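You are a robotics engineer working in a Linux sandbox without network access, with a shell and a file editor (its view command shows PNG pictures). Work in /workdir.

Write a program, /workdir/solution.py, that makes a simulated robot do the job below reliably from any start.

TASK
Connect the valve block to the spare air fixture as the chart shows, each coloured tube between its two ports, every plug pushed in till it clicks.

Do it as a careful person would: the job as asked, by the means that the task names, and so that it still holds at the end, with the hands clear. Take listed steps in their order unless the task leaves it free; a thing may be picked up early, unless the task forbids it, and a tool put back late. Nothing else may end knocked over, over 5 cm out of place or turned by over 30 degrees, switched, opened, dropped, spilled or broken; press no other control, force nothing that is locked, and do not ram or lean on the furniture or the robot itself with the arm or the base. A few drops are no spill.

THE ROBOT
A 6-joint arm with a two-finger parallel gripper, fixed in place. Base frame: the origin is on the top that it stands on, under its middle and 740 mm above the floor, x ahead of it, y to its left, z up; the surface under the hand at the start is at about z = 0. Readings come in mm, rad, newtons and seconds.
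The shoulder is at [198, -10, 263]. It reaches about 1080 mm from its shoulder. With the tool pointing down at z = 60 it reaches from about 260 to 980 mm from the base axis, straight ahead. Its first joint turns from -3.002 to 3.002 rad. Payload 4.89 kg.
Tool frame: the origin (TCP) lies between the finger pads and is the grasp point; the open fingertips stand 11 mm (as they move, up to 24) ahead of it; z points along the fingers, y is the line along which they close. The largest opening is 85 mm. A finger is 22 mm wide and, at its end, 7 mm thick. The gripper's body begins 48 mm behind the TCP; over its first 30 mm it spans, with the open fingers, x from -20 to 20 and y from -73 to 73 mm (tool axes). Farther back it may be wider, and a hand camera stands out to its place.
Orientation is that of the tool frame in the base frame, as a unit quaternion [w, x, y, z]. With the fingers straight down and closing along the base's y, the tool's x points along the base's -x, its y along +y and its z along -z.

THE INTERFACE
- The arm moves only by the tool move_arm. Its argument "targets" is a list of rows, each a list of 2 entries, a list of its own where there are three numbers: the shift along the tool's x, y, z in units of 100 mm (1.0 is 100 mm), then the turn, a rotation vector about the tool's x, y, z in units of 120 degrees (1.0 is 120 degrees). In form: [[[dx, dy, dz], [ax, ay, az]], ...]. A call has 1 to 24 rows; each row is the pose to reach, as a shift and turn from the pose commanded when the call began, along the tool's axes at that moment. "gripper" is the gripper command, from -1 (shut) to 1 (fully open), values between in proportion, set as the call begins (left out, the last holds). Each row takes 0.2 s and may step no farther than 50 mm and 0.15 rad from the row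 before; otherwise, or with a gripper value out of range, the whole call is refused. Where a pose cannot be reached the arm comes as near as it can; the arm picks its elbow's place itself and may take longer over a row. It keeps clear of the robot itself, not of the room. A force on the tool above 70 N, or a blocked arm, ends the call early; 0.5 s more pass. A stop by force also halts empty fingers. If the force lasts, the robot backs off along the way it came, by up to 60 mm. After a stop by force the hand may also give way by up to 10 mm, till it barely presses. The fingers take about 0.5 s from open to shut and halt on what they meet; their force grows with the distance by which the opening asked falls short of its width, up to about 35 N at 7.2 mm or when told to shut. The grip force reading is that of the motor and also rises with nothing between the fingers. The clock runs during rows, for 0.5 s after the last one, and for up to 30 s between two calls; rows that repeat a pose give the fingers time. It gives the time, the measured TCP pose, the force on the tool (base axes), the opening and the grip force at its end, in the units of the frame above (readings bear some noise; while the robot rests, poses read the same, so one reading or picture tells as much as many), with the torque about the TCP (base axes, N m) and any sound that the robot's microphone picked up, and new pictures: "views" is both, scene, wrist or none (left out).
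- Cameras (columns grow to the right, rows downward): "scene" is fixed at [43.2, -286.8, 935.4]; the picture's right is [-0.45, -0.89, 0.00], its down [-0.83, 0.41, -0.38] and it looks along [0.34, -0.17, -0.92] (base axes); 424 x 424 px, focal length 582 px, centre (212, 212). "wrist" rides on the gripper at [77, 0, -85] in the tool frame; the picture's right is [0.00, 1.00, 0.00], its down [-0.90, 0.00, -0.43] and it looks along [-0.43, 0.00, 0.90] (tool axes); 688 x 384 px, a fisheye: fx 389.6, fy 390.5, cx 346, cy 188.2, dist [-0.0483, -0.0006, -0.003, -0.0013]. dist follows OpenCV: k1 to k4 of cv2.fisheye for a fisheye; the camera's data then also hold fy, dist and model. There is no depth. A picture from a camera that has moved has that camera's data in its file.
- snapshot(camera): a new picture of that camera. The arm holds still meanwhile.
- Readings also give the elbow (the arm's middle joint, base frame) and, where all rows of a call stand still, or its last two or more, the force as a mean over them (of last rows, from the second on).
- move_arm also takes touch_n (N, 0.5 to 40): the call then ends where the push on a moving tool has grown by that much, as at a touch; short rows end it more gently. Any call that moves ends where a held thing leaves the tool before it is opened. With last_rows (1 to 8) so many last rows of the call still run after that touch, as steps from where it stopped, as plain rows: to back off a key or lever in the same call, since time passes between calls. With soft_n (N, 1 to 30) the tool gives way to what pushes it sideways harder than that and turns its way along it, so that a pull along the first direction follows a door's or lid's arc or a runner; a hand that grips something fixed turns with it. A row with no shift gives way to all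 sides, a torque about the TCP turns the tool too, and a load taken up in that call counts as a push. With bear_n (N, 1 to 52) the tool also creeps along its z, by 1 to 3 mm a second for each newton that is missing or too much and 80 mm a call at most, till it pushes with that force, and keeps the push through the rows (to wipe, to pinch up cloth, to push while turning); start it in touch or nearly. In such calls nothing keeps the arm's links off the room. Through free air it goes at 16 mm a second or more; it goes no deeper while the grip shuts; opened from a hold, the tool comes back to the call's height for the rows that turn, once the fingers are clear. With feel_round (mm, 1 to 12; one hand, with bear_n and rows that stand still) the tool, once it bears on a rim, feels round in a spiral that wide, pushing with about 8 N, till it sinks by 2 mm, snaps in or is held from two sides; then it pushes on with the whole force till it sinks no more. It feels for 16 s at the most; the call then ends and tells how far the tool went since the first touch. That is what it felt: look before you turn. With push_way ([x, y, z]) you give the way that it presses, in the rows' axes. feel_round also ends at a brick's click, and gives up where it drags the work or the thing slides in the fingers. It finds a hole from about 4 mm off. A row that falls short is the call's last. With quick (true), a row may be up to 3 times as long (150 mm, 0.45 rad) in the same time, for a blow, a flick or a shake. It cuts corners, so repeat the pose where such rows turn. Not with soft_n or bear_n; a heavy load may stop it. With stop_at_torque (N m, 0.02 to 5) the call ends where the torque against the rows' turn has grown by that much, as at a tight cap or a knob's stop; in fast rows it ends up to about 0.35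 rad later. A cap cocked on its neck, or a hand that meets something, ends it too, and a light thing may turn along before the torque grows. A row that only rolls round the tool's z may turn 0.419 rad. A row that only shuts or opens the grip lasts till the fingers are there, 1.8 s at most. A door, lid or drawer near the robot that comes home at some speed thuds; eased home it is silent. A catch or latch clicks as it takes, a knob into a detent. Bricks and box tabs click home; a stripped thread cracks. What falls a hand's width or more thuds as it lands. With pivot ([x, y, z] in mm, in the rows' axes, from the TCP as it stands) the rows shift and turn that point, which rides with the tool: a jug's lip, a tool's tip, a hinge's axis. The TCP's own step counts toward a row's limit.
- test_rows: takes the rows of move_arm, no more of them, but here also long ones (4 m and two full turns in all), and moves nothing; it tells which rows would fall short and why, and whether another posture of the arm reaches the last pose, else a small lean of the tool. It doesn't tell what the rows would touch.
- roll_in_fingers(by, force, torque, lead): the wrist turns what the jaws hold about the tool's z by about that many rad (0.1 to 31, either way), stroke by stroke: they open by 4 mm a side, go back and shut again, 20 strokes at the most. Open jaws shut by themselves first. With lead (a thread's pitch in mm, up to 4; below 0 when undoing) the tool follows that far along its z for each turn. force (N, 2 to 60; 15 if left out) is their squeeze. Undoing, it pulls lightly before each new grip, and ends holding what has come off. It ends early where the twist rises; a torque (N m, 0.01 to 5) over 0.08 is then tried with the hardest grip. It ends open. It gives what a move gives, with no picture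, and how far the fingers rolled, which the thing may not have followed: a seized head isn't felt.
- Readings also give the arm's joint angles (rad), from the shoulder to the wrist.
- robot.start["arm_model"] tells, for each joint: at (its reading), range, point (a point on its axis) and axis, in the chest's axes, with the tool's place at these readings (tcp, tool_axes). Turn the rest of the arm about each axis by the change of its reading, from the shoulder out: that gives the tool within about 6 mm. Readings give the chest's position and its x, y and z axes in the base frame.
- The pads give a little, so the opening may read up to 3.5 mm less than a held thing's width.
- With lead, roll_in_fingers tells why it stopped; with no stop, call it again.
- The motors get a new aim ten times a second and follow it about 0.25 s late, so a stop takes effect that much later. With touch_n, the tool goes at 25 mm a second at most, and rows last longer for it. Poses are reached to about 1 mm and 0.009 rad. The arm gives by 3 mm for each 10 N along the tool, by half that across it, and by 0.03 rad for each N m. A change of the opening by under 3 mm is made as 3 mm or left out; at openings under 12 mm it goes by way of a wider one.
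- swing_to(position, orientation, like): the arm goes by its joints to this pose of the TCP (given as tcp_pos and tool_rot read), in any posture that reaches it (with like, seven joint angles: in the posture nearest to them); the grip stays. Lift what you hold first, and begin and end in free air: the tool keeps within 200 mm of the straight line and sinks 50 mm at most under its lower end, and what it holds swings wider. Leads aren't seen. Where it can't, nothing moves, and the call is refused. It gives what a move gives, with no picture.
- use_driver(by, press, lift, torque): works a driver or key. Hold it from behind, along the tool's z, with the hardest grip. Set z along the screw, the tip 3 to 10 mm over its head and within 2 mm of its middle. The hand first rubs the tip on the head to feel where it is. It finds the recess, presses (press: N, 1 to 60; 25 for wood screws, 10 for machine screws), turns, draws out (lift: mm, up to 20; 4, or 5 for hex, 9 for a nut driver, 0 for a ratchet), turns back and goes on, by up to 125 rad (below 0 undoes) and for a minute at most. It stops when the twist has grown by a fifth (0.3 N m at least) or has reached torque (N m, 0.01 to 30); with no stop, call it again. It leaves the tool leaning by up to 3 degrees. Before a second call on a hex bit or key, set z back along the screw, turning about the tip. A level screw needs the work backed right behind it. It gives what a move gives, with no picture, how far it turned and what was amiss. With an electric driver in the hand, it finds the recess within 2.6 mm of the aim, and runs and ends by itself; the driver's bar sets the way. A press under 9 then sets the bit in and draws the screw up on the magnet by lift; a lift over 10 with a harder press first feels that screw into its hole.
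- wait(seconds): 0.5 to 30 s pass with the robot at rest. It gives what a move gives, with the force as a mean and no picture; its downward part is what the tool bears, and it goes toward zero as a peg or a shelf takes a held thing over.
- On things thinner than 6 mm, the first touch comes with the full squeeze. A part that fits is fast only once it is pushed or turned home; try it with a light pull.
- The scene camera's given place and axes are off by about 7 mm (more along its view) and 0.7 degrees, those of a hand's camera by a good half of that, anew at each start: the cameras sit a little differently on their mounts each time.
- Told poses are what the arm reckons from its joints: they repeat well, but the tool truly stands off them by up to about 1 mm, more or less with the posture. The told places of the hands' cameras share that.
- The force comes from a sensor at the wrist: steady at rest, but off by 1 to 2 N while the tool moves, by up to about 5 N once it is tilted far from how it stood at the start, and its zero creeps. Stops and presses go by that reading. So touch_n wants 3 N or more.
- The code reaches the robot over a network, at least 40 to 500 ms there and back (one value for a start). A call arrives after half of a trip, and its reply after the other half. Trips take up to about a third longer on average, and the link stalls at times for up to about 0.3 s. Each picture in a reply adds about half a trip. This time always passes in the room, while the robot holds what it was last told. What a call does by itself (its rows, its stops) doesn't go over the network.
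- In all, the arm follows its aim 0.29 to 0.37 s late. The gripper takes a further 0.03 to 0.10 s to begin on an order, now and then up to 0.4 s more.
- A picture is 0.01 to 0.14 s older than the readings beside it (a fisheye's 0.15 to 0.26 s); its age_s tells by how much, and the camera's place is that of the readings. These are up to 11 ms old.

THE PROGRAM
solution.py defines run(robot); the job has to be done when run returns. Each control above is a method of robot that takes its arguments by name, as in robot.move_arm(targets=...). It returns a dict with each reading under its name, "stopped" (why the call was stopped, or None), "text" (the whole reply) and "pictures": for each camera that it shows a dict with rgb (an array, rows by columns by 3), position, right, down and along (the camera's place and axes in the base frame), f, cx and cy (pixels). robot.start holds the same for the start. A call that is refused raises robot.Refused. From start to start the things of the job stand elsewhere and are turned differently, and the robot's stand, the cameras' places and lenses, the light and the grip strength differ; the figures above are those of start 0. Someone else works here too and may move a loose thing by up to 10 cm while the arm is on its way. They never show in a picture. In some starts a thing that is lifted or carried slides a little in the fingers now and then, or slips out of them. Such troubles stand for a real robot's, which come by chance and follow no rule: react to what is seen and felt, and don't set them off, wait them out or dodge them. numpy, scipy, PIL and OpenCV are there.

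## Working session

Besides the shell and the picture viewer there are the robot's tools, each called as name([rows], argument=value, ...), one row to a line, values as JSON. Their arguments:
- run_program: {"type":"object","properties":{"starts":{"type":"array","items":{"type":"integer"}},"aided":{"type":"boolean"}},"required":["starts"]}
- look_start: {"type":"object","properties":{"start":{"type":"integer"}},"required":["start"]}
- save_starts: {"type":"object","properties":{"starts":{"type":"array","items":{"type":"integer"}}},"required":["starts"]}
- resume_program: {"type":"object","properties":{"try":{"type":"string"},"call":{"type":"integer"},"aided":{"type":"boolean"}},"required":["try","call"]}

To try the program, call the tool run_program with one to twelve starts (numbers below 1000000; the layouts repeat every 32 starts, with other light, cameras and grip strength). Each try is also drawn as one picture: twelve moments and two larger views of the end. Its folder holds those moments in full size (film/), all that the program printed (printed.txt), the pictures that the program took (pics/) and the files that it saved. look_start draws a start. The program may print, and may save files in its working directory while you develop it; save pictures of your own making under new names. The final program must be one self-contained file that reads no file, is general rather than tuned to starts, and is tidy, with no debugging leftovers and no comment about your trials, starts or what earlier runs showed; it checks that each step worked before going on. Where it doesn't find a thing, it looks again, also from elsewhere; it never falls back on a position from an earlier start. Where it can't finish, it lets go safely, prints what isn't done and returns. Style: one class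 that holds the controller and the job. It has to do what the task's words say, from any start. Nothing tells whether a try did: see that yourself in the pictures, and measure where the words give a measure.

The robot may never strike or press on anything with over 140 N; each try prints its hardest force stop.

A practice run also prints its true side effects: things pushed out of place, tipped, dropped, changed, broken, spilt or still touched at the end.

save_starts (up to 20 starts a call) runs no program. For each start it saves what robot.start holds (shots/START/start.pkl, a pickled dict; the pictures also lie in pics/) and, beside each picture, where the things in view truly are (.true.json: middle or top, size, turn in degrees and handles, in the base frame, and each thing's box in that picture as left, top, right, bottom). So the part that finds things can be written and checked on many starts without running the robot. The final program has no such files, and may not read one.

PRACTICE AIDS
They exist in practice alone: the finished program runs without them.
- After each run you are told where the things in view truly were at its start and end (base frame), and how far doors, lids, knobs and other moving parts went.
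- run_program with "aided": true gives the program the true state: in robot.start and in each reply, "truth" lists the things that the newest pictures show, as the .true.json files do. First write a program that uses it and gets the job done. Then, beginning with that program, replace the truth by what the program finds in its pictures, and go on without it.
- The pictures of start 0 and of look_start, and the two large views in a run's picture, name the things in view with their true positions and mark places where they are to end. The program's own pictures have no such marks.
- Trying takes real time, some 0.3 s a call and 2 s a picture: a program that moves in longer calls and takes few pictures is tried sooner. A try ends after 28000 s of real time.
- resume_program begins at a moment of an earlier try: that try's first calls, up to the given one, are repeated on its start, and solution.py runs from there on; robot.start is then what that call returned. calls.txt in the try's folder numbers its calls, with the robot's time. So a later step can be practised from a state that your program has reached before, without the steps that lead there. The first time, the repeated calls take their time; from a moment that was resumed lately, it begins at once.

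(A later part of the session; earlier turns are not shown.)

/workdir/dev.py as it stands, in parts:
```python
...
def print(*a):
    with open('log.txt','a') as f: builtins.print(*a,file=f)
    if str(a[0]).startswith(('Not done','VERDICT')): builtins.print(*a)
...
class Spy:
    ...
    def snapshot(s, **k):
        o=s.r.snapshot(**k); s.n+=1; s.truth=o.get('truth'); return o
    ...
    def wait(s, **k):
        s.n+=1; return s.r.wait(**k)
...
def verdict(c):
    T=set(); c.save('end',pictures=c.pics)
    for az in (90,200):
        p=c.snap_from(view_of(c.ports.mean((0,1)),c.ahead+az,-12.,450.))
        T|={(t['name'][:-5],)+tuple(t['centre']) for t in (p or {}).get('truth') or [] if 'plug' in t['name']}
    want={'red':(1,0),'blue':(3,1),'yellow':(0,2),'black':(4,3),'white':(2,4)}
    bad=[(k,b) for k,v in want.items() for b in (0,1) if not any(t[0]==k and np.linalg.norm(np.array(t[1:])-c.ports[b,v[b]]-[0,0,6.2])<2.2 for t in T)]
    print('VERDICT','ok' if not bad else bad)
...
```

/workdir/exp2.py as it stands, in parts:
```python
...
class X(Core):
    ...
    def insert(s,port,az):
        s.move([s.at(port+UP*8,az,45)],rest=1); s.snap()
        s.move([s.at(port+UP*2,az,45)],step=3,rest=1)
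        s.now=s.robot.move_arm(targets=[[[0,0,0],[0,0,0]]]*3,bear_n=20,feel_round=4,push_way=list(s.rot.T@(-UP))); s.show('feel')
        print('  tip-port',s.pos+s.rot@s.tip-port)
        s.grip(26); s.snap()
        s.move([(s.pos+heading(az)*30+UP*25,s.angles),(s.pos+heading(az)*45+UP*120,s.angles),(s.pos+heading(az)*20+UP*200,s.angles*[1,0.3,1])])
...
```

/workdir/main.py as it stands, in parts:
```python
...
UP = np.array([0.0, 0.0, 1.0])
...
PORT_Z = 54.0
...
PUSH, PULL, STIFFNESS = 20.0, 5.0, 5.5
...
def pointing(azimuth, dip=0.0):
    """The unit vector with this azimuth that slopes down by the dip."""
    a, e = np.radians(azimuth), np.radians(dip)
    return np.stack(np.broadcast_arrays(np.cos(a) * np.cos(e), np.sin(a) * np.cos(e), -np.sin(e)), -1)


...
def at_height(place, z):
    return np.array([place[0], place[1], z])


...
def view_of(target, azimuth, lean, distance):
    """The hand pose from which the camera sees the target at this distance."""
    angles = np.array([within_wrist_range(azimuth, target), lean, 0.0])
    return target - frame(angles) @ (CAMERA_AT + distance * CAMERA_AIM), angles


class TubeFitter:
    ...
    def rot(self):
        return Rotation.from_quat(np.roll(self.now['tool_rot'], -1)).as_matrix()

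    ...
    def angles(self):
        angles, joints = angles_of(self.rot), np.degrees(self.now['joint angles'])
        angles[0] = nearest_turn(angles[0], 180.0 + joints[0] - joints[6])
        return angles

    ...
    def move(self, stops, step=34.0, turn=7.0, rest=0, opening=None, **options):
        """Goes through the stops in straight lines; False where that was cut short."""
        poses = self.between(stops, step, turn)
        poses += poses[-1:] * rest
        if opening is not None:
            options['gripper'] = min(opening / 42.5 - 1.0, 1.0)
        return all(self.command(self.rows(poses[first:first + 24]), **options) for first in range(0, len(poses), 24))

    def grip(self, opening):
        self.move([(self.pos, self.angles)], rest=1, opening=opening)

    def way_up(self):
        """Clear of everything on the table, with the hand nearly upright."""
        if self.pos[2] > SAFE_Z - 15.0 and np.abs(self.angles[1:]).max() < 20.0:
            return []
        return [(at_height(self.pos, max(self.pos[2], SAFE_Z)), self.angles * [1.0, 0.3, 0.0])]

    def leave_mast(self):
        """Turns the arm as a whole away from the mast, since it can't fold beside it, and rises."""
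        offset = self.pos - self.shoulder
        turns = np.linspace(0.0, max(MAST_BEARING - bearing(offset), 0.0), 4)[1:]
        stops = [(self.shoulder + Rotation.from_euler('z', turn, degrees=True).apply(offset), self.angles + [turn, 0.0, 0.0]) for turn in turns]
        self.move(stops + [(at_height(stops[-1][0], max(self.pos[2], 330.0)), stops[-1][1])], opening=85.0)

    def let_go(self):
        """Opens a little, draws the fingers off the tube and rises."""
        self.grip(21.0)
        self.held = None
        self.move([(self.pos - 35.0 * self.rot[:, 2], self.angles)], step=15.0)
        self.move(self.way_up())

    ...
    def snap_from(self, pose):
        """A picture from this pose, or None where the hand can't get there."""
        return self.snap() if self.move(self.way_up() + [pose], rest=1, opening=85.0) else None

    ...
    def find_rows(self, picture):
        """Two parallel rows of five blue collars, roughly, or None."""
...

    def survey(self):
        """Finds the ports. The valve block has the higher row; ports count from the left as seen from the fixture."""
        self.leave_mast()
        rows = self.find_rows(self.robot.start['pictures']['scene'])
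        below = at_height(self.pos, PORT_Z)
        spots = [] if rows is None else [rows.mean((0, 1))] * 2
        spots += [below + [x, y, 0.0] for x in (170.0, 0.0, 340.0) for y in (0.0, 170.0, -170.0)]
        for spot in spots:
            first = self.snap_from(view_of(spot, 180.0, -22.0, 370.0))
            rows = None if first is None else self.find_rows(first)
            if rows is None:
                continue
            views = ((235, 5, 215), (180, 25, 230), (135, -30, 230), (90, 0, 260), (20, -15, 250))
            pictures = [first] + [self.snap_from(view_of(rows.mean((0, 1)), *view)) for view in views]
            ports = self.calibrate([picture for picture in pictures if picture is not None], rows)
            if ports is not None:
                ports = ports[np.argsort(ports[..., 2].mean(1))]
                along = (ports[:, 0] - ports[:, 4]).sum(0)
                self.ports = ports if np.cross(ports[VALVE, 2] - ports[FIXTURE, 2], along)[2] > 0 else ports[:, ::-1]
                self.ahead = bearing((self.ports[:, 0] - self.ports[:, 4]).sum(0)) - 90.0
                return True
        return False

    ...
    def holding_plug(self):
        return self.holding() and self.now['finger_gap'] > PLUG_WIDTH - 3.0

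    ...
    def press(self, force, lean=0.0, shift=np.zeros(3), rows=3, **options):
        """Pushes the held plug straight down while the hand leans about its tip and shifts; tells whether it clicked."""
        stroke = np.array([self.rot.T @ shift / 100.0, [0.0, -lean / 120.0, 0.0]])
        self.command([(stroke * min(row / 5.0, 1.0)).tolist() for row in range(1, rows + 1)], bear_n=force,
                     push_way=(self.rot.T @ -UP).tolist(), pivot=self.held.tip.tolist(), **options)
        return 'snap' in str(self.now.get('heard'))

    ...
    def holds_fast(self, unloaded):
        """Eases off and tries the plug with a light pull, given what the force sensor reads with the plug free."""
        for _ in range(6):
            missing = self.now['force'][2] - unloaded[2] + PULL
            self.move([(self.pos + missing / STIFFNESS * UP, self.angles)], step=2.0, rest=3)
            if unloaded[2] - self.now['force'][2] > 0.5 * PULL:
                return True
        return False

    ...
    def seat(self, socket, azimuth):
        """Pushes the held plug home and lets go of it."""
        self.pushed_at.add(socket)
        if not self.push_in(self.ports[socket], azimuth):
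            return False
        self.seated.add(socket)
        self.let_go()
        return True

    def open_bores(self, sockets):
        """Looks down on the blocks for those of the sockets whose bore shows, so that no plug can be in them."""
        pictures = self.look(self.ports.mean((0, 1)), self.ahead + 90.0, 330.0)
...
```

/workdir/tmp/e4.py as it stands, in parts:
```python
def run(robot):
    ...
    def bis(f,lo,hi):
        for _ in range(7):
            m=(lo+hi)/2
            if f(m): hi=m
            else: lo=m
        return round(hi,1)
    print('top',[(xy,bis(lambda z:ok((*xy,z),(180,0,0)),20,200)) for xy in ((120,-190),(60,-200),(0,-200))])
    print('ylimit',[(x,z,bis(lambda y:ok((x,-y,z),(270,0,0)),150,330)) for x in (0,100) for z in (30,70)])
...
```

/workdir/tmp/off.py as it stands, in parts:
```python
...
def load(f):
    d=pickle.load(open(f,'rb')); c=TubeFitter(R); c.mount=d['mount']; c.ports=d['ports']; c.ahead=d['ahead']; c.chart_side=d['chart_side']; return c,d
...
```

```bash
cd /workdir; cat > tmp/t21.py <<'EOF'
import sys,glob,pickle; sys.path.insert(0,'/workdir')
from main import *
np.set_printoptions(precision=0,suppress=True,linewidth=200)
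for n in sorted(int(d.split('/')[-1]) for d in glob.glob('shots/*')):
    st=pickle.load(open(f'shots/{n}/start.pkl','rb'))
    c=TubeFitter(SimpleNamespace(start=st)); p=st['pictures']['scene']
    r=c.find_rows(p); w=c.find_rows(st['pictures']['wrist'])
    print(n,'tcp',c.pos,'sh',c.shoulder,'cam',np.array(p['position']),'%.2f'%p['along'][2],'scene',None if r is None else r.mean((0,1))[:2],'wrist',None if w is None else w.mean((0,1))[:2])
EOF
python3 tmp/t21.py
```

```text
0 tcp [ 153. -562.  284.] sh [ 60.   0. 263.] cam [  43. -287.  935.] -0.92 scene [ 349. -437.] wrist None
1 tcp [ 280. -399.  329.] sh [ 60.   0. 263.] cam [ -287. -1034.   446.] -0.41 scene [ 311. -558.] wrist [ 336. -551.]
2 tcp [ 336. -337.  270.] sh [ 60.   0. 263.] cam [ -318. -1088.   456.] -0.40 scene [ 333. -526.] wrist [ 332. -538.]
3 tcp [ 420. -329.  298.] sh [ 60.  -0. 263.] cam [  23. -608. 1018.] -0.96 scene [ 344. -533.] wrist None
4 tcp [ 502. -218.  338.] sh [ 60.  -0. 263.] cam [  84. -489. 1049.] -0.98 scene [ 339. -543.] wrist None
5 tcp [ 161. -436.  315.] sh [ 60.   0. 263.] cam [  49. -618.  983.] -0.96 scene [ 341. -546.] wrist None
6 tcp [ 514. -210.  269.] sh [ 60.   0. 263.] cam [ 122. -761. 1005.] -0.94 scene [ 347. -495.] wrist None
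7 tcp [ 446. -130.  272.] sh [ 60.   0. 263.] cam [ -37. -530.  996.] -0.94 scene [ 333. -497.] wrist None
8 tcp [ 206. -597.  330.] sh [ 60.   0. 263.] cam [  -75. -1118.   648.] -0.67 scene [ 340. -544.] wrist [ 329. -544.]
9 tcp [ 363. -410.  272.] sh [ 60.   0. 263.] cam [  72. -612. 1053.] -0.97 scene [ 325. -545.] wrist [ 335. -541.]
10 tcp [ -50. -558.  302.] sh [ 60.  -0. 263.] cam [  73. -743.  970.] -0.95 scene [ 341. -541.] wrist None
11 tcp [ 287. -506.  272.] sh [ 60.   0. 263.] cam [ -225. -1218.  1057.] -0.76 scene [ 320. -526.] wrist [ 331. -547.]
12 tcp [ 547. -121.  302.] sh [ 60.   0. 263.] cam [  51. -665. 1059.] -0.93 scene [ 335. -548.] wrist None
13 tcp [ 349. -316.  270.] sh [ 60.   0. 263.] cam [ 109. -533. 1045.] -0.98 scene [ 340. -490.] wrist [ 328. -500.]
14 tcp [ 247. -506.  332.] sh [ 60.   0. 263.] cam [ -289. -1210.   342.] -0.25 scene [ 350. -526.] wrist [ 327. -548.]
15 tcp [ 470. -239.  310.] sh [ 60.  -0. 263.] cam [ 109. -333.  966.] -0.95 scene [ 319. -539.] wrist None
16 tcp [ 161. -609.  352.] sh [ 60.  -0. 263.] cam [ -106. -1371.   923.] -0.67 scene [ 334. -579.] wrist [ 330. -548.]
17 tcp [ 300. -409.  346.] sh [ 60.  -0. 263.] cam [  20. -635. 1028.] -0.95 scene [ 333. -543.] wrist [ 327. -541.]
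18 tcp [ 182. -617.  329.] sh [ 60.   0. 263.] cam [-154.   72.  650.] -0.61 scene [ 338. -539.] wrist [ 335. -544.]
19 tcp [ 572. -249.  343.] sh [ 60.   0. 263.] cam [ -129. -1279.   376.] -0.32 scene [ 321. -553.] wrist None
20 tcp [  60. -580.  307.] sh [ 60.   0. 263.] cam [ 115. -792.  995.] -0.95 scene [ 348. -537.] wrist [ 330. -544.]
21 tcp [ 445. -388.  263.] sh [ 60.   0. 263.] cam [  -2. -675.  948.] -0.94 scene [ 331. -549.] wrist None
22 tcp [434. -96. 249.] sh [ 60.  -0. 263.] cam [ -58. -549.  985.] -0.93 scene [ 322. -547.] wrist None
23 tcp [ 547. -233.  342.] sh [ 60.   0. 263.] cam [  98. -501. 1015.] -0.98 scene [ 323. -557.] wrist None
24 tcp [ 455. -405.  284.] sh [ 60.  -0. 263.] cam [ -45. -402.  968.] -0.93 scene [ 333. -541.] wrist None
25 tcp [ 623. -161.  271.] sh [ 60.   0. 263.] cam [-140. -710. 1365.] -0.94 scene [ 328. -526.] wrist None
26 tcp [ 175. -404.  264.] sh [ 60.   0. 263.] cam [-130.   72.  682.] -0.70 scene [ 332. -542.] wrist None
27 tcp [ 470. -163.  348.] sh [ 60.   0. 263.] cam [ -175. -1148.   322.] -0.24 scene [ 354. -471.] wrist None
28 tcp [ 559. -325.  261.] sh [ 60.  -0. 263.] cam [ -226. -1085.   473.] -0.43 scene [ 334. -493.] wrist None
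29 tcp [ 364. -294.  341.] sh [ 60.  -0. 263.] cam [ -85. -467.  978.] -0.92 scene [ 326. -495.] wrist [ 332. -503.]
30 tcp [  91. -475.  343.] sh [ 60.   0. 263.] cam [ -177. -1074.   585.] -0.57 scene [ 322. -528.] wrist [ 328. -540.]
31 tcp [ -47. -558.  310.] sh [ 60.   0. 263.] cam [  99. -553. 1041.] -0.97 scene [ 326. -549.] wrist None
32 tcp [ -46. -558.  358.] sh [ 60.  -0. 263.] cam [ -20. -638.  915.] -0.91 scene [ 340. -439.] wrist [ 342. -439.]
33 tcp [ 265. -391.  346.] sh [ 60.   0. 263.] cam [ -294. -1068.   337.] -0.26 scene [ 311. -575.] wrist [ 336. -540.]
34 tcp [-159. -759.  348.] sh [ 60.  -0. 263.] cam [ -16. -770. 1052.] -0.93 scene [ 319. -552.] wrist None
35 tcp [ 444. -113.  351.] sh [ 60.  -0. 263.] cam [ -49. -396. 1028.] -0.93 scene [ 336. -530.] wrist None
36 tcp [ 474. -408.  336.] sh [ 60.   0. 263.] cam [  98. -749. 1045.] -0.96 scene [ 331. -550.] wrist None
37 tcp [ 336. -431.  255.] sh [ 60.   0. 263.] cam [  -98. -1126.   602.] -0.58 scene [ 336. -544.] wrist [ 331. -547.]
38 tcp [ 503. -318.  319.] sh [ 60.   0. 263.] cam [ 112. -453. 1056.] -0.98 scene [ 341. -492.] wrist None
39 tcp [ 395. -308.  283.] sh [ 60.   0. 263.] cam [  95. -672. 1040.] -0.96 scene [ 326. -491.] wrist None
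40 tcp [-138. -763.  354.] sh [ 60.   0. 263.] cam [ -62. -522. 1022.] -0.94 scene [ 334. -540.] wrist None
41 tcp [ 219. -499.  293.] sh [ 60.   0. 263.] cam [-116.  122.  717.] -0.68 scene [ 331. -555.] wrist [ 331. -545.]
42 tcp [ 277. -520.  278.] sh [ 60.   0. 263.] cam [  71. -800.  934.] -0.93 scene None wrist [ 333. -551.]
43 tcp [ 139. -466.  355.] sh [ 60.   0. 263.] cam [  95. -552. 1036.] -0.98 scene [ 322. -549.] wrist [ 324. -546.]
44 tcp [-113. -768.  349.] sh [ 60.  -0. 263.] cam [ -71. -703. 1000.] -0.91 scene [ 326. -542.] wrist None
45 tcp [ 529. -367.  266.] sh [ 60.   0. 263.] cam [ 112. -615. 1040.] -0.98 scene [ 332. -491.] wrist None
46 tcp [ 342. -376.  292.] sh [ 60.   0. 263.] cam [  15. -738. 1017.] -0.95 scene [ 336. -542.] wrist [ 332. -547.]
47 tcp [ -32. -559.  347.] sh [ 60.   0. 263.] cam [  86. -561.  981.] -0.97 scene [ 333. -548.] wrist [ 339. -538.]
48 tcp [  18. -478.  275.] sh [ 60.   0. 263.] cam [  77. -621.  989.] -0.97 scene [ 349. -538.] wrist None
49 tcp [ 148. -533.  258.] sh [ 60.   0. 263.] cam [  76. -744. 1018.] -0.95 scene [ 328. -548.] wrist [ 331. -545.]
50 tcp [ 112. -429.  292.] sh [ 60.  -0. 263.] cam [  53. -748.  985.] -0.95 scene [ 331. -559.] wrist None
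51 tcp [ 408. -338.  263.] sh [ 60.   0. 263.] cam [ -34. -614.  972.] -0.94 scene [ 343. -562.] wrist None
1000 tcp [ 554. -332.  316.] sh [ 60.   0. 263.] cam [ -265. -1147.   304.] -0.21 scene None wrist None
2001 tcp [ 417. -263.  353.] sh [ 60.   0. 263.] cam [  72. -478. 1052.] -0.98 scene [ 342. -541.] wrist None
2002 tcp [ 438. -395.  279.] sh [ 60.   0. 263.] cam [ -14. -691.  978.] -0.94 scene [ 315. -552.] wrist None
2003 tcp [   8. -630.  283.] sh [ 60.   0. 263.] cam [ -27. -470.  976.] -0.93 scene [ 342. -541.] wrist None
2004 tcp [ 144. -447.  348.] sh [ 60.  -0. 263.] cam [ 104. -828.  981.] -0.93 scene [ 330. -545.] wrist None
2005 tcp [ 302. -483.  356.] sh [ 60.   0. 263.] cam [   17. -1041.   786.] -0.79 scene [ 334. -541.] wrist [ 332. -546.]
2006 tcp [ 235. -492.  278.] sh [ 60.  -0. 263.] cam [  83. -772.  953.] -0.95 scene [ 343. -542.] wrist [ 322. -545.]
2007 tcp [  47. -525.  328.] sh [ 60.  -0. 263.] cam [ 123. -747.  958.] -0.96 scene [ 333. -542.] wrist [ 329. -546.]
2008 tcp [ 497. -206.  337.] sh [ 60.  -0. 263.] cam [ -15. -646.  990.] -0.92 scene [ 346. -546.] wrist None
2009 tcp [ 243. -550.  302.] sh [ 60.   0. 263.] cam [-123.  120.  691.] -0.63 scene [ 321. -543.] wrist [ 336. -543.]
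2010 tcp [-137. -764.  289.] sh [ 60.  -0. 263.] cam [  92. -606. 1072.] -1.00 scene [ 336. -537.] wrist None
2011 tcp [  47. -612.  303.] sh [ 60.  -0. 263.] cam [   9. -212.  962.] -0.89 scene [ 325. -498.] wrist None
2012 tcp [ 495. -406.  334.] sh [ 60.   0. 263.] cam [ -42. -499.  984.] -0.94 scene [ 337. -486.] wrist None
2013 tcp [ 384. -385.  249.] sh [ 60.   0. 263.] cam [ 108. -664. 1014.] -0.97 scene [ 348. -497.] wrist None
2014 tcp [ 278. -448.  354.] sh [ 60.   0. 263.] cam [ 107. -639.  985.] -0.98 scene [ 332. -540.] wrist [ 335. -545.]
2015 tcp [ 382. -419.  353.] sh [ 60.   0. 263.] cam [  67. -723.  999.] -0.95 scene [ 328. -544.] wrist [ 334. -556.]
2016 tcp [ 266. -480.  332.] sh [ 60.  -0. 263.] cam [ -210. -1065.   377.] -0.31 scene [ 351. -418.] wrist [ 334. -443.]
2017 tcp [-170. -757.  302.] sh [ 60.  -0. 263.] cam [ -267. -1134.   628.] -0.55 scene [ 347. -522.] wrist None
2018 tcp [ 582. -153.  254.] sh [ 60.  -0. 263.] cam [ -216. -1184.   363.] -0.28 scene [ 348. -514.] wrist None
2019 tcp [ 136. -502.  294.] sh [ 60.  -0. 263.] cam [  -2. -674. 1000.] -0.94 scene [ 330. -534.] wrist [ 330. -539.]
```

```bash
cd /workdir; cat > tmp/e10.py <<'EOF'

def run(robot):
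    c=TubeFitter(robot)
    def show(tag):
        o=robot.snapshot(camera='wrist')
        print(tag,c.pos,c.angles.round(1),c.now['force'],c.now['finger_gap'],c.now.get('heard'),[(t['centre'],t.get('tilt')) for t in o['truth'] if t['name']=='black plug' and t['centre'][0]>350])
    print([l for l in robot.start['text'].split('\n') if 'touch' in l or 'sank' in l])
    show('pressed')
    c.move([(c.pos+0.9*UP,c.angles)],step=2.0,rest=3); show('pulled')
    c.grip(21.0); show('opened')
    c.move([(c.pos - 35.0 * c.rot[:, 2], c.angles)], step=15.0); show('back')
    c.move(c.way_up()); show('up')
EOF
cat main.py tmp/e10.py > solution.py; sed -i 's/self.shoulder = self.now\[.chest position.\].*/self.shoulder = np.array([60.0,0,263.0])/' solution.py
```

```text
(no output)
```

resume_program(try="052_start1011", call=348, aided=true)

```text
start 1011: the program ran to its end; ended at 825 s after 9 calls; force stops 0; side effects: none; picture: runs/054_start1011/film.png
truly, at the start (base frame, mm): red air tube middle [304.0, -324.0, 4.0]; red plug middle [448.0, -336.0, 6.0], turned -94.0 degrees; red plug middle [160.0, -317.0, 6.0], turned -94.0 degrees; blue air tube middle [347.0, -750.0, 6.0]; blue plug middle [476.0, -686.0, 6.0], turned -65.0 degrees; blue plug middle [219.0, -816.0, 7.0], turned -60.0 degrees; yellow air tube middle [238.0, -418.0, 4.0]; yellow plug middle [380.0, -398.0, 6.0], turned -82.0 degrees; yellow plug middle [103.0, -462.0, 6.0], turned -65.0 degrees; black air tube middle [214.0, -791.0, 4.0]; black plug middle [356.0, -769.0, 6.0], turned -80.0 degrees; black plug middle [71.0, -811.0, 6.0], turned -81.0 degrees; white air tube middle [304.0, -238.0, 4.0]; white plug middle [448.0, -247.0, 6.0], turned -93.0 degrees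; white plug middle [160.0, -234.0, 6.0], turned -93.0 degrees; tube chart middle [621.0, -532.0, 133.0], turned -91.0 degrees
truly, at the end (base frame, mm): red air tube middle [338.0, -489.0, 135.0]; red plug middle [385.0, -473.0, 63.0], turned -88.0 degrees; red plug middle [280.0, -509.0, 59.0], turned -71.0 degrees; blue air tube middle [339.0, -553.0, 133.0]; blue plug middle [280.0, -581.0, 59.0], turned 71.0 degrees; blue plug middle [385.0, -509.0, 63.0], turned 132.0 degrees; yellow air tube middle [336.0, -502.0, 134.0]; yellow plug middle [385.0, -545.0, 63.0], turned -115.0 degrees; yellow plug middle [280.0, -473.0, 59.0], turned -75.0 degrees; black air tube middle [339.0, -605.0, 136.0]; black plug middle [385.0, -581.0, 65.0], turned -63.0 degrees; black plug middle [280.0, -617.0, 59.0], turned -105.0 degrees; white air tube middle [340.0, -568.0, 131.0]; white plug middle [280.0, -545.0, 59.0], turned 138.0 degrees; white plug middle [385.0, -617.0, 63.0], turned 54.0 degrees; tube chart middle [621.0, -532.0, 133.0], turned -91.0 degrees
['the tool went since the first touch: [0.0, 0.1, -8.6]', 'stopped in row 3: it sank and bears again, or is held from two sides; the commanded pose is now the measured one']
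pressed [ 397.5 -577.6   81.5] [14.  37.1 -0.5] [0.1, -3.2, -3.9] 13.7 snap [([385.0, -581.0, 64.0], 2)]
pulled [ 397.4 -577.7   81.9] [14.  37.  -0.5] [1.3, -1.2, -8.3] 13.7 None [([385.0, -581.0, 65.0], 2)]
opened [ 397.3 -577.7   81.9] [14.  36.8 -0.6] [-0.4, -1.3, 1.9] 21.1 None [([385.0, -581.0, 65.0], 2)]
back [ 418.6 -572.   113. ] [14.  37.5 -0.4] [0.2, -1.4, 1.3] 21.1 None [([385.0, -581.0, 65.0], 2)]
up [ 418.1 -572.3  230.1] [13.8 11.1 -0. ] [-0.7, -0.4, 1.7] 21.1 None [([385.0, -581.0, 65.0], 2)]
```

```bash
cd /workdir; python3 - <<'EOF'
s=open('main.py').read()
def rep(a,b,n=1):
    global s
    assert s.count(a)==n,(a,s.count(a))
    s=s.replace(a,b)
rep('''        self.seated.add(socket)
        self.let_go()
''','''        self.seated.add(socket)
        if self.holding_plug():
            # A plug that has clicked still has some play, which the pull has taken up.
            self.press(0.7 * PUSH)
        self.let_go()
''')
rep('''    def survey(self):
        """Finds the ports. The valve block has the higher row; ports count from the left as seen from the fixture."""
        self.leave_mast()
        rows = self.find_rows(self.robot.start['pictures']['scene'])
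        below = at_height(self.pos, PORT_Z)
        spots = [] if rows is None else [rows.mean((0, 1))] * 2
        spots += [below + [x, y, 0.0] for x in (170.0, 0.0, 340.0) for y in (0.0, 170.0, -170.0)]
        for spot in spots:
            first = self.snap_from(view_of(spot, 180.0, -22.0, 370.0))
            rows''','''    def overviews(self):
        """Pictures to search for the blocks: the first ones, then from high up along the arm's arc, looking outwards."""
        yield from self.robot.start['pictures'].values()
        for azimuth in np.r_[-70.0:90.0:30.0, 65.0:-80.0:-20.0]:
            yield self.snap_from((at_height(self.shoulder + 380.0 * pointing(azimuth), 360.0), np.array([azimuth + 180.0, 0.0, 0.0])))

    def survey(self):
        """Finds the ports. The valve block has the higher row; ports count from the left as seen from the fixture."""
        self.leave_mast()
        for rough in map(self.find_rows, filter(None, self.overviews())):
            first = None if rough is None else self.snap_from(view_of(rough.mean((0, 1)), 180.0, -22.0, 370.0))
            rows''')
open('main.py','w').write(s)
EOF
cat > tmp/e10.py <<'EOF'

def run(robot):
    c=TubeFitter(robot)
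    def show(tag):
        o=robot.snapshot(camera='wrist')
        print(tag,c.pos,c.angles.round(1),c.now['force'],c.now['finger_gap'],c.now.get('heard'),[(t['centre'],t.get('tilt')) for t in o['truth'] if t['name']=='black plug' and t['centre'][0]>350])
    c.held=SimpleNamespace(tip=np.array([9.,0,40.]),slant=37.)
    show('pressed')
    c.holds_fast(np.array([0,0,1.9])); show('pulled')
    c.press(14.0); show('home')
    c.grip(21.0); show('opened')
    c.move([(c.pos - 35.0 * c.rot[:, 2], c.angles)], step=15.0); show('back')
    c.move(c.way_up()); show('up')
    robot.wait(seconds=20); show('later')
EOF
cat main.py tmp/e10.py > solution.py; sed -i 's/self.shoulder = self.now\[.chest position.\].*/self.shoulder = np.array([60.0,0,263.0])/' solution.py
```

```text
(no output)
```

resume_program(try="052_start1011", call=348, aided=true)

```text
start 1011: the program ran to its end; ended at 849 s after 13 calls; force stops 0; side effects: none; picture: runs/055_start1011/film.png
truly, at the start (base frame, mm): red air tube middle [304.0, -324.0, 4.0]; red plug middle [448.0, -336.0, 6.0], turned -94.0 degrees; red plug middle [160.0, -317.0, 6.0], turned -94.0 degrees; blue air tube middle [347.0, -750.0, 6.0]; blue plug middle [476.0, -686.0, 6.0], turned -65.0 degrees; blue plug middle [219.0, -816.0, 7.0], turned -60.0 degrees; yellow air tube middle [238.0, -418.0, 4.0]; yellow plug middle [380.0, -398.0, 6.0], turned -82.0 degrees; yellow plug middle [103.0, -462.0, 6.0], turned -65.0 degrees; black air tube middle [214.0, -791.0, 4.0]; black plug middle [356.0, -769.0, 6.0], turned -80.0 degrees; black plug middle [71.0, -811.0, 6.0], turned -81.0 degrees; white air tube middle [304.0, -238.0, 4.0]; white plug middle [448.0, -247.0, 6.0], turned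 -93.0 degrees; white plug middle [160.0, -234.0, 6.0], turned -93.0 degrees; tube chart middle [621.0, -532.0, 133.0], turned -91.0 degrees
truly, at the end (base frame, mm): red air tube middle [338.0, -489.0, 135.0]; red plug middle [385.0, -473.0, 63.0], turned -88.0 degrees; red plug middle [280.0, -509.0, 59.0], turned -71.0 degrees; blue air tube middle [339.0, -552.0, 133.0]; blue plug middle [280.0, -581.0, 59.0], turned 71.0 degrees; blue plug middle [385.0, -509.0, 63.0], turned 132.0 degrees; yellow air tube middle [336.0, -502.0, 134.0]; yellow plug middle [385.0, -545.0, 63.0], turned -115.0 degrees; yellow plug middle [280.0, -473.0, 59.0], turned -75.0 degrees; black air tube middle [339.0, -605.0, 135.0]; black plug middle [385.0, -581.0, 63.0], turned -62.0 degrees; black plug middle [280.0, -617.0, 59.0], turned -105.0 degrees; white air tube middle [340.0, -567.0, 131.0]; white plug middle [280.0, -545.0, 59.0], turned 138.0 degrees; white plug middle [385.0, -617.0, 63.0], turned 54.0 degrees; tube chart middle [621.0, -532.0, 133.0], turned -91.0 degrees
pressed [ 397.5 -577.6   81.5] [14.  37.1 -0.5] [0.1, -3.2, -3.9] 13.7 snap [([385.0, -581.0, 64.0], 2)]
pulled [ 397.4 -577.7   81.5] [14.  37.  -0.5] [0.1, -1.5, -6.5] 13.7 None [([385.0, -581.0, 65.0], 2)]
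home [ 397.9 -577.9   79.9] [14.  37.8 -0.3] [-3.8, 5.4, 16.9] 13.7 None [([386.0, -581.0, 63.0], 2)]
opened [ 397.9 -577.9   80. ] [14.  37.6 -0.3] [-0.7, -1.3, 2.2] 21.1 None [([385.0, -581.0, 63.0], 2)]
back [ 418.4 -571.6  101.5] [14.  37.7 -0.3] [-1.5, -1.7, 1.9] 21.1 None [([385.0, -581.0, 63.0], 2)]
up [ 417.1 -572.3  230.3] [14.1 11.1 -0.2] [-0.9, -0.8, 0.9] 21.1 None [([385.0, -581.0, 63.0], 2)]
later [ 417.1 -572.3  230.3] [14.1 11.1 -0.2] [-0.9, -0.8, 0.9] 21.1 None [([385.0, -581.0, 63.0], 2)]
```

```bash
cd /workdir; python3 - <<'EOF'
s=open('main.py').read()
def rep(a,b,n=1):
    global s
    assert s.count(a)==n,(a,s.count(a))
    s=s.replace(a,b)
rep("self.press(0.7 * PUSH)","self.press(PUSH)")
rep('''        for _ in range(6):
            missing = self.now['force'][2] - unloaded[2] + PULL
            self.move([(self.pos + missing / STIFFNESS * UP, self.angles)], step=2.0, rest=3)
            if unloaded[2] - self.now['force'][2] > 0.5 * PULL:
                return True
''','''        for _ in range(7):
            pull = unloaded[2] - self.now['force'][2]
            if pull > 0.5 * PULL:
                return True
            self.move([(self.pos + (PULL - pull) / STIFFNESS * UP, self.angles)], step=2.0, rest=3)
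''')
open('main.py','w').write(s)
EOF
cat > tmp/e11.py <<'EOF'

class S(Dev):
    def overviews(s):
        for k,p in enumerate(super().overviews()):
            if k>=2:
                r=None if p is None else s.find_rows(p)
                builtins.print(k,s.pos,None if p is None else 'none' if r is None else r.mean((0,1)))
                if k>=s.first: yield p
def run(robot):
    c=S(Spy(robot)); c.first=12; builtins.print(c.survey(),c.ports is not None and c.ports[:,2].round(1).tolist())
EOF
cat main.py dev.py tmp/e11.py > solution.py
```

```text
(no output)
```

run_program(starts=[1000,2017,2018,2016], aided=true)

```text
start 1000: the program ran to its end; ended at 56 s after 35 calls; force stops 0; side effects: none; picture: runs/056_start1000/film.png
truly, at the start (base frame, mm): red air tube middle [232.0, -289.0, 4.0]; red plug middle [376.0, -295.0, 6.0], turned -92.0 degrees; red plug middle [88.0, -287.0, 6.0], turned -92.0 degrees; blue air tube middle [263.0, -769.0, 7.0]; blue plug middle [404.0, -800.0, 6.0], turned -100.0 degrees; blue plug middle [124.0, -732.0, 6.0], turned -102.0 degrees; yellow air tube middle [259.0, -337.0, 4.0]; yellow plug middle [402.0, -352.0, 6.0], turned -95.0 degrees; yellow plug middle [115.0, -326.0, 6.0], turned -95.0 degrees; black air tube middle [309.0, -764.0, 4.0]; black plug middle [449.0, -730.0, 6.0], turned -78.0 degrees; black plug middle [168.0, -792.0, 6.0], turned -82.0 degrees; white air tube middle [309.0, -399.0, 4.0]; white plug middle [453.0, -402.0, 6.0], turned -90.0 degrees; white plug middle [165.0, -400.0, 6.0], turned -90.0 degrees; tube chart middle [621.0, -569.0, 133.0], turned -91.0 degrees
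truly, at the end (base frame, mm): red air tube middle [232.0, -289.0, 4.0]; red plug middle [376.0, -295.0, 6.0], turned -92.0 degrees; red plug middle [88.0, -287.0, 6.0], turned -92.0 degrees; blue air tube middle [263.0, -769.0, 7.0]; blue plug middle [404.0, -800.0, 6.0], turned -100.0 degrees; blue plug middle [124.0, -732.0, 6.0], turned -102.0 degrees; yellow air tube middle [259.0, -337.0, 4.0]; yellow plug middle [402.0, -352.0, 6.0], turned -95.0 degrees; yellow plug middle [115.0, -326.0, 6.0], turned -95.0 degrees; black air tube middle [309.0, -764.0, 4.0]; black plug middle [449.0, -730.0, 6.0], turned -78.0 degrees; black plug middle [168.0, -792.0, 6.0], turned -82.0 degrees; white air tube middle [309.0, -399.0, 4.0]; white plug middle [453.0, -402.0, 6.0], turned -90.0 degrees; white plug middle [165.0, -400.0, 6.0], turned -90.0 degrees; tube chart middle [621.0, -569.0, 133.0], turned -91.0 degrees
2 [ 189.7 -356.5  360.4] [ 325.5 -544.6   54. ]
3 [ 351.8 -244.6  359.7] none
4 [432.6 -65.3 359.3] none
5 [417.  130.3 360.3] none
6 [304.8 291.  360.4] none
7 [250.1 316.8 360.1] None
8 [249.7 317.6 359.6] None
9 [328.2 268.8 360.6] none
10 [404.2 160.8 359.6] none
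11 [437.8  33.2 360.5] none
12 [426.7 -98.1 360.2] none
13 [ 370.3 -217.5  360.2] [ 322.7 -550.7   54. ]
True [[279.5, -544.7, 52.8], [384.5, -545.0, 56.8]]

start 2017: the program ran to its end; ended at 52 s after 35 calls; force stops 0; side effects: none; picture: runs/056_start2017/film.png
truly, at the start (base frame, mm): red air tube middle [219.0, -335.0, 7.0]; red plug middle [342.0, -261.0, 6.0], turned -54.0 degrees; red plug middle [93.0, -406.0, 6.0], turned -61.0 degrees; blue air tube middle [213.0, -681.0, 4.0]; blue plug middle [350.0, -725.0, 6.0], turned -109.0 degrees; blue plug middle [77.0, -633.0, 6.0], turned -109.0 degrees; yellow air tube middle [207.0, -432.0, 4.0]; yellow plug middle [344.0, -388.0, 6.0], turned -71.0 degrees; yellow plug middle [76.0, -490.0, 6.0], turned -64.0 degrees; black air tube middle [318.0, -755.0, 4.0]; black plug middle [459.0, -723.0, 6.0], turned -78.0 degrees; black plug middle [177.0, -782.0, 6.0], turned -78.0 degrees; white air tube middle [284.0, -329.0, 4.0]; white plug middle [420.0, -376.0, 6.0], turned -107.0 degrees; white plug middle [145.0, -295.0, 6.0], turned -100.0 degrees
truly, at the end (base frame, mm): red air tube middle [219.0, -335.0, 7.0]; red plug middle [342.0, -261.0, 6.0], turned -54.0 degrees; red plug middle [93.0, -406.0, 6.0], turned -61.0 degrees; blue air tube middle [213.0, -681.0, 4.0]; blue plug middle [350.0, -725.0, 6.0], turned -109.0 degrees; blue plug middle [77.0, -633.0, 6.0], turned -109.0 degrees; yellow air tube middle [207.0, -432.0, 4.0]; yellow plug middle [344.0, -388.0, 6.0], turned -71.0 degrees; yellow plug middle [76.0, -490.0, 6.0], turned -64.0 degrees; black air tube middle [318.0, -755.0, 4.0]; black plug middle [459.0, -723.0, 6.0], turned -78.0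 degrees; black plug middle [177.0, -782.0, 6.0], turned -78.0 degrees; white air tube middle [284.0, -329.0, 4.0]; white plug middle [420.0, -376.0, 6.0], turned -107.0 degrees; white plug middle [145.0, -295.0, 6.0], turned -100.0 degrees; tube chart middle [623.0, -545.0, 133.0], turned -90.0 degrees
2 [ 188.4 -357.7  360.8] [ 334.9 -553.9   54. ]
3 [ 351.5 -244.8  360.4] [ 334.6 -552.1   54. ]
4 [434.  -65.8 360.1] none
5 [417.4 129.5 359.7] none
6 [303.4 290.6 359.2] none
7 [250.5 315.7 360.2] None
8 [249.1 317.1 359.9] None
9 [328.2 267.8 360.2] none
10 [404.  161.  359.2] none
11 [438.3  32.9 359.7] none
12 [426.7 -98.8 359.7] none
13 [ 371.4 -217.9  360. ] [ 333.8 -552.1   54. ]
True [[280.3, -544.5, 52.7], [385.2, -544.5, 57.0]]

start 2018: the program ran to its end; ended at 57 s after 35 calls; force stops 0; side effects: none; picture: runs/056_start2018/film.png
truly, at the start (base frame, mm): red air tube middle [259.0, -293.0, 4.0]; red plug middle [401.0, -321.0, 6.0], turned -100.0 degrees; red plug middle [117.0, -267.0, 6.0], turned -101.0 degrees; blue air tube middle [232.0, -756.0, 4.0]; blue plug middle [372.0, -788.0, 6.0], turned -104.0 degrees; blue plug middle [92.0, -721.0, 6.0], turned -103.0 degrees; yellow air tube middle [292.0, -386.0, 4.0]; yellow plug middle [434.0, -361.0, 6.0], turned -79.0 degrees; yellow plug middle [151.0, -416.0, 6.0], turned -79.0 degrees; black air tube middle [307.0, -700.0, 4.0]; black plug middle [450.0, -683.0, 6.0], turned -84.0 degrees; black plug middle [163.0, -714.0, 6.0], turned -84.0 degrees; white air tube middle [413.0, -243.0, 4.0]; white plug middle [557.0, -240.0, 6.0], turned -82.0 degrees; white plug middle [271.0, -223.0, 6.0], turned -106.0 degrees; leaflet middle [631.0, 60.0, 133.0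], turned -90.0 degrees
truly, at the end (base frame, mm): red air tube middle [259.0, -293.0, 4.0]; red plug middle [401.0, -321.0, 6.0], turned -100.0 degrees; red plug middle [117.0, -267.0, 6.0], turned -101.0 degrees; blue air tube middle [232.0, -756.0, 4.0]; blue plug middle [372.0, -788.0, 6.0], turned -104.0 degrees; blue plug middle [92.0, -721.0, 6.0], turned -103.0 degrees; yellow air tube middle [292.0, -386.0, 4.0]; yellow plug middle [434.0, -361.0, 6.0], turned -79.0 degrees; yellow plug middle [151.0, -416.0, 6.0], turned -79.0 degrees; black air tube middle [307.0, -700.0, 4.0]; black plug middle [450.0, -683.0, 6.0], turned -84.0 degrees; black plug middle [163.0, -714.0, 6.0], turned -84.0 degrees; white air tube middle [413.0, -243.0, 4.0]; white plug middle [557.0, -240.0, 6.0], turned -82.0 degrees; white plug middle [271.0, -223.0, 6.0], turned -106.0 degrees; tube chart middle [624.0, -545.0, 133.0], turned -90.0 degrees
2 [ 190.3 -357.3  361. ] [ 328.3 -547.4   54. ]
3 [ 351.5 -244.2  360.1] none
4 [433.6 -66.2 359.6] none
5 [416.5 129.7 359.5] none
6 [304.3 291.  360.6] none
7 [249.6 316.7 360.2] None
8 [249.8 316.7 360.3] None
9 [329.2 268.4 360.2] none
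10 [403.9 160.6 360. ] none
11 [438.9  32.7 359.8] none
12 [426.5 -98.2 360.6] none
13 [ 371.8 -217.7  360.3] [ 332.1 -550.1   54. ]
True [[279.7, -545.3, 52.4], [384.4, -545.0, 56.2]]

start 2016: the program ran to its end; ended at 55 s after 33 calls; force stops 0; side effects: none; picture: runs/056_start2016/film.png
truly, at the start (base frame, mm): red air tube middle [209.0, -222.0, 4.0]; red plug middle [352.0, -215.0, 6.0], turned -87.0 degrees; red plug middle [65.0, -232.0, 6.0], turned -87.0 degrees; blue air tube middle [251.0, -675.0, 4.0]; blue plug middle [391.0, -711.0, 6.0], turned -105.0 degrees; blue plug middle [113.0, -635.0, 6.0], turned -105.0 degrees; yellow air tube middle [293.0, -270.0, 4.0]; yellow plug middle [436.0, -262.0, 6.0], turned -86.0 degrees; yellow plug middle [149.0, -283.0, 6.0], turned -86.0 degrees; black air tube middle [299.0, -615.0, 4.0]; black plug middle [441.0, -634.0, 6.0], turned -99.0 degrees; black plug middle [157.0, -592.0, 6.0], turned -99.0 degrees; white air tube middle [272.0, -305.0, 4.0]; white plug middle [416.0, -299.0, 6.0], turned -87.0 degrees; white plug middle [128.0, -315.0, 6.0], turned -87.0 degrees; tube chart middle [613.0, -453.0, 133.0], turned -91.0 degrees
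truly, at the end (base frame, mm): red air tube middle [209.0, -222.0, 4.0]; red plug middle [352.0, -215.0, 6.0], turned -87.0 degrees; red plug middle [65.0, -232.0, 6.0], turned -87.0 degrees; blue air tube middle [251.0, -675.0, 4.0]; blue plug middle [391.0, -711.0, 6.0], turned -105.0 degrees; blue plug middle [113.0, -635.0, 6.0], turned -105.0 degrees; yellow air tube middle [293.0, -270.0, 4.0]; yellow plug middle [436.0, -262.0, 6.0], turned -86.0 degrees; yellow plug middle [149.0, -283.0, 6.0], turned -86.0 degrees; black air tube middle [299.0, -615.0, 4.0]; black plug middle [441.0, -634.0, 6.0], turned -99.0 degrees; black plug middle [157.0, -592.0, 6.0], turned -99.0 degrees; white air tube middle [272.0, -305.0, 4.0]; white plug middle [416.0, -299.0, 6.0], turned -87.0 degrees; white plug middle [128.0, -315.0, 6.0], turned -87.0 degrees; tube chart middle [613.0, -453.0, 133.0], turned -91.0 degrees
2 [ 190.2 -357.1  359.6] [ 335.8 -445.5   54. ]
3 [ 351.6 -244.6  360.4] [ 331.8 -446.    54. ]
4 [434.1 -65.9 361.1] [ 330.2 -446.2   54. ]
5 [416.2 129.6 360. ] none
6 [304.  291.  360.4] none
7 [249.9 316.3 360.3] None
8 [249.9 316.2 360.3] None
9 [328.4 267.8 360.3] none
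10 [404.9 160.6 360.3] none
11 [438.2  33.1 359.9] none
12 [426.4 -98.6 359.7] [ 330.7 -447.3   54. ]
True [[279.8, -444.7, 52.9], [384.7, -444.8, 57.0]]
```

```bash
cd /workdir; sed -i 's/np.r_\[-70.0:90.0:30.0, 65.0:-80.0:-20.0\]/np.r_[-70.0:60.0:30.0, 35.0:-80.0:-20.0]/' main.py; sed -i "s/<2.2 for t in T/<2.2 or (np.linalg.norm(np.array(t[1:3])-c.ports[b,v[b]][:2])<4 and t[0]==k and t[3]<=(59,63)[b]+1) for t in T/" dev.py; grep -n "bad=" dev.py; cat main.py dev.py > solution.py; cp main.py tmp/main_v7.py
```

```text
104:    bad=[(k,b) for k,v in want.items() for b in (0,1) if not any(t[0]==k and np.linalg.norm(np.array(t[1:])-c.ports[b,v[b]]-[0,0,6.2])<2.2 or (np.linalg.norm(np.array(t[1:3])-c.ports[b,v[b]][:2])<4 and t[0]==k and t[3]<=(59,63)[b]+1) for t in T)]
```

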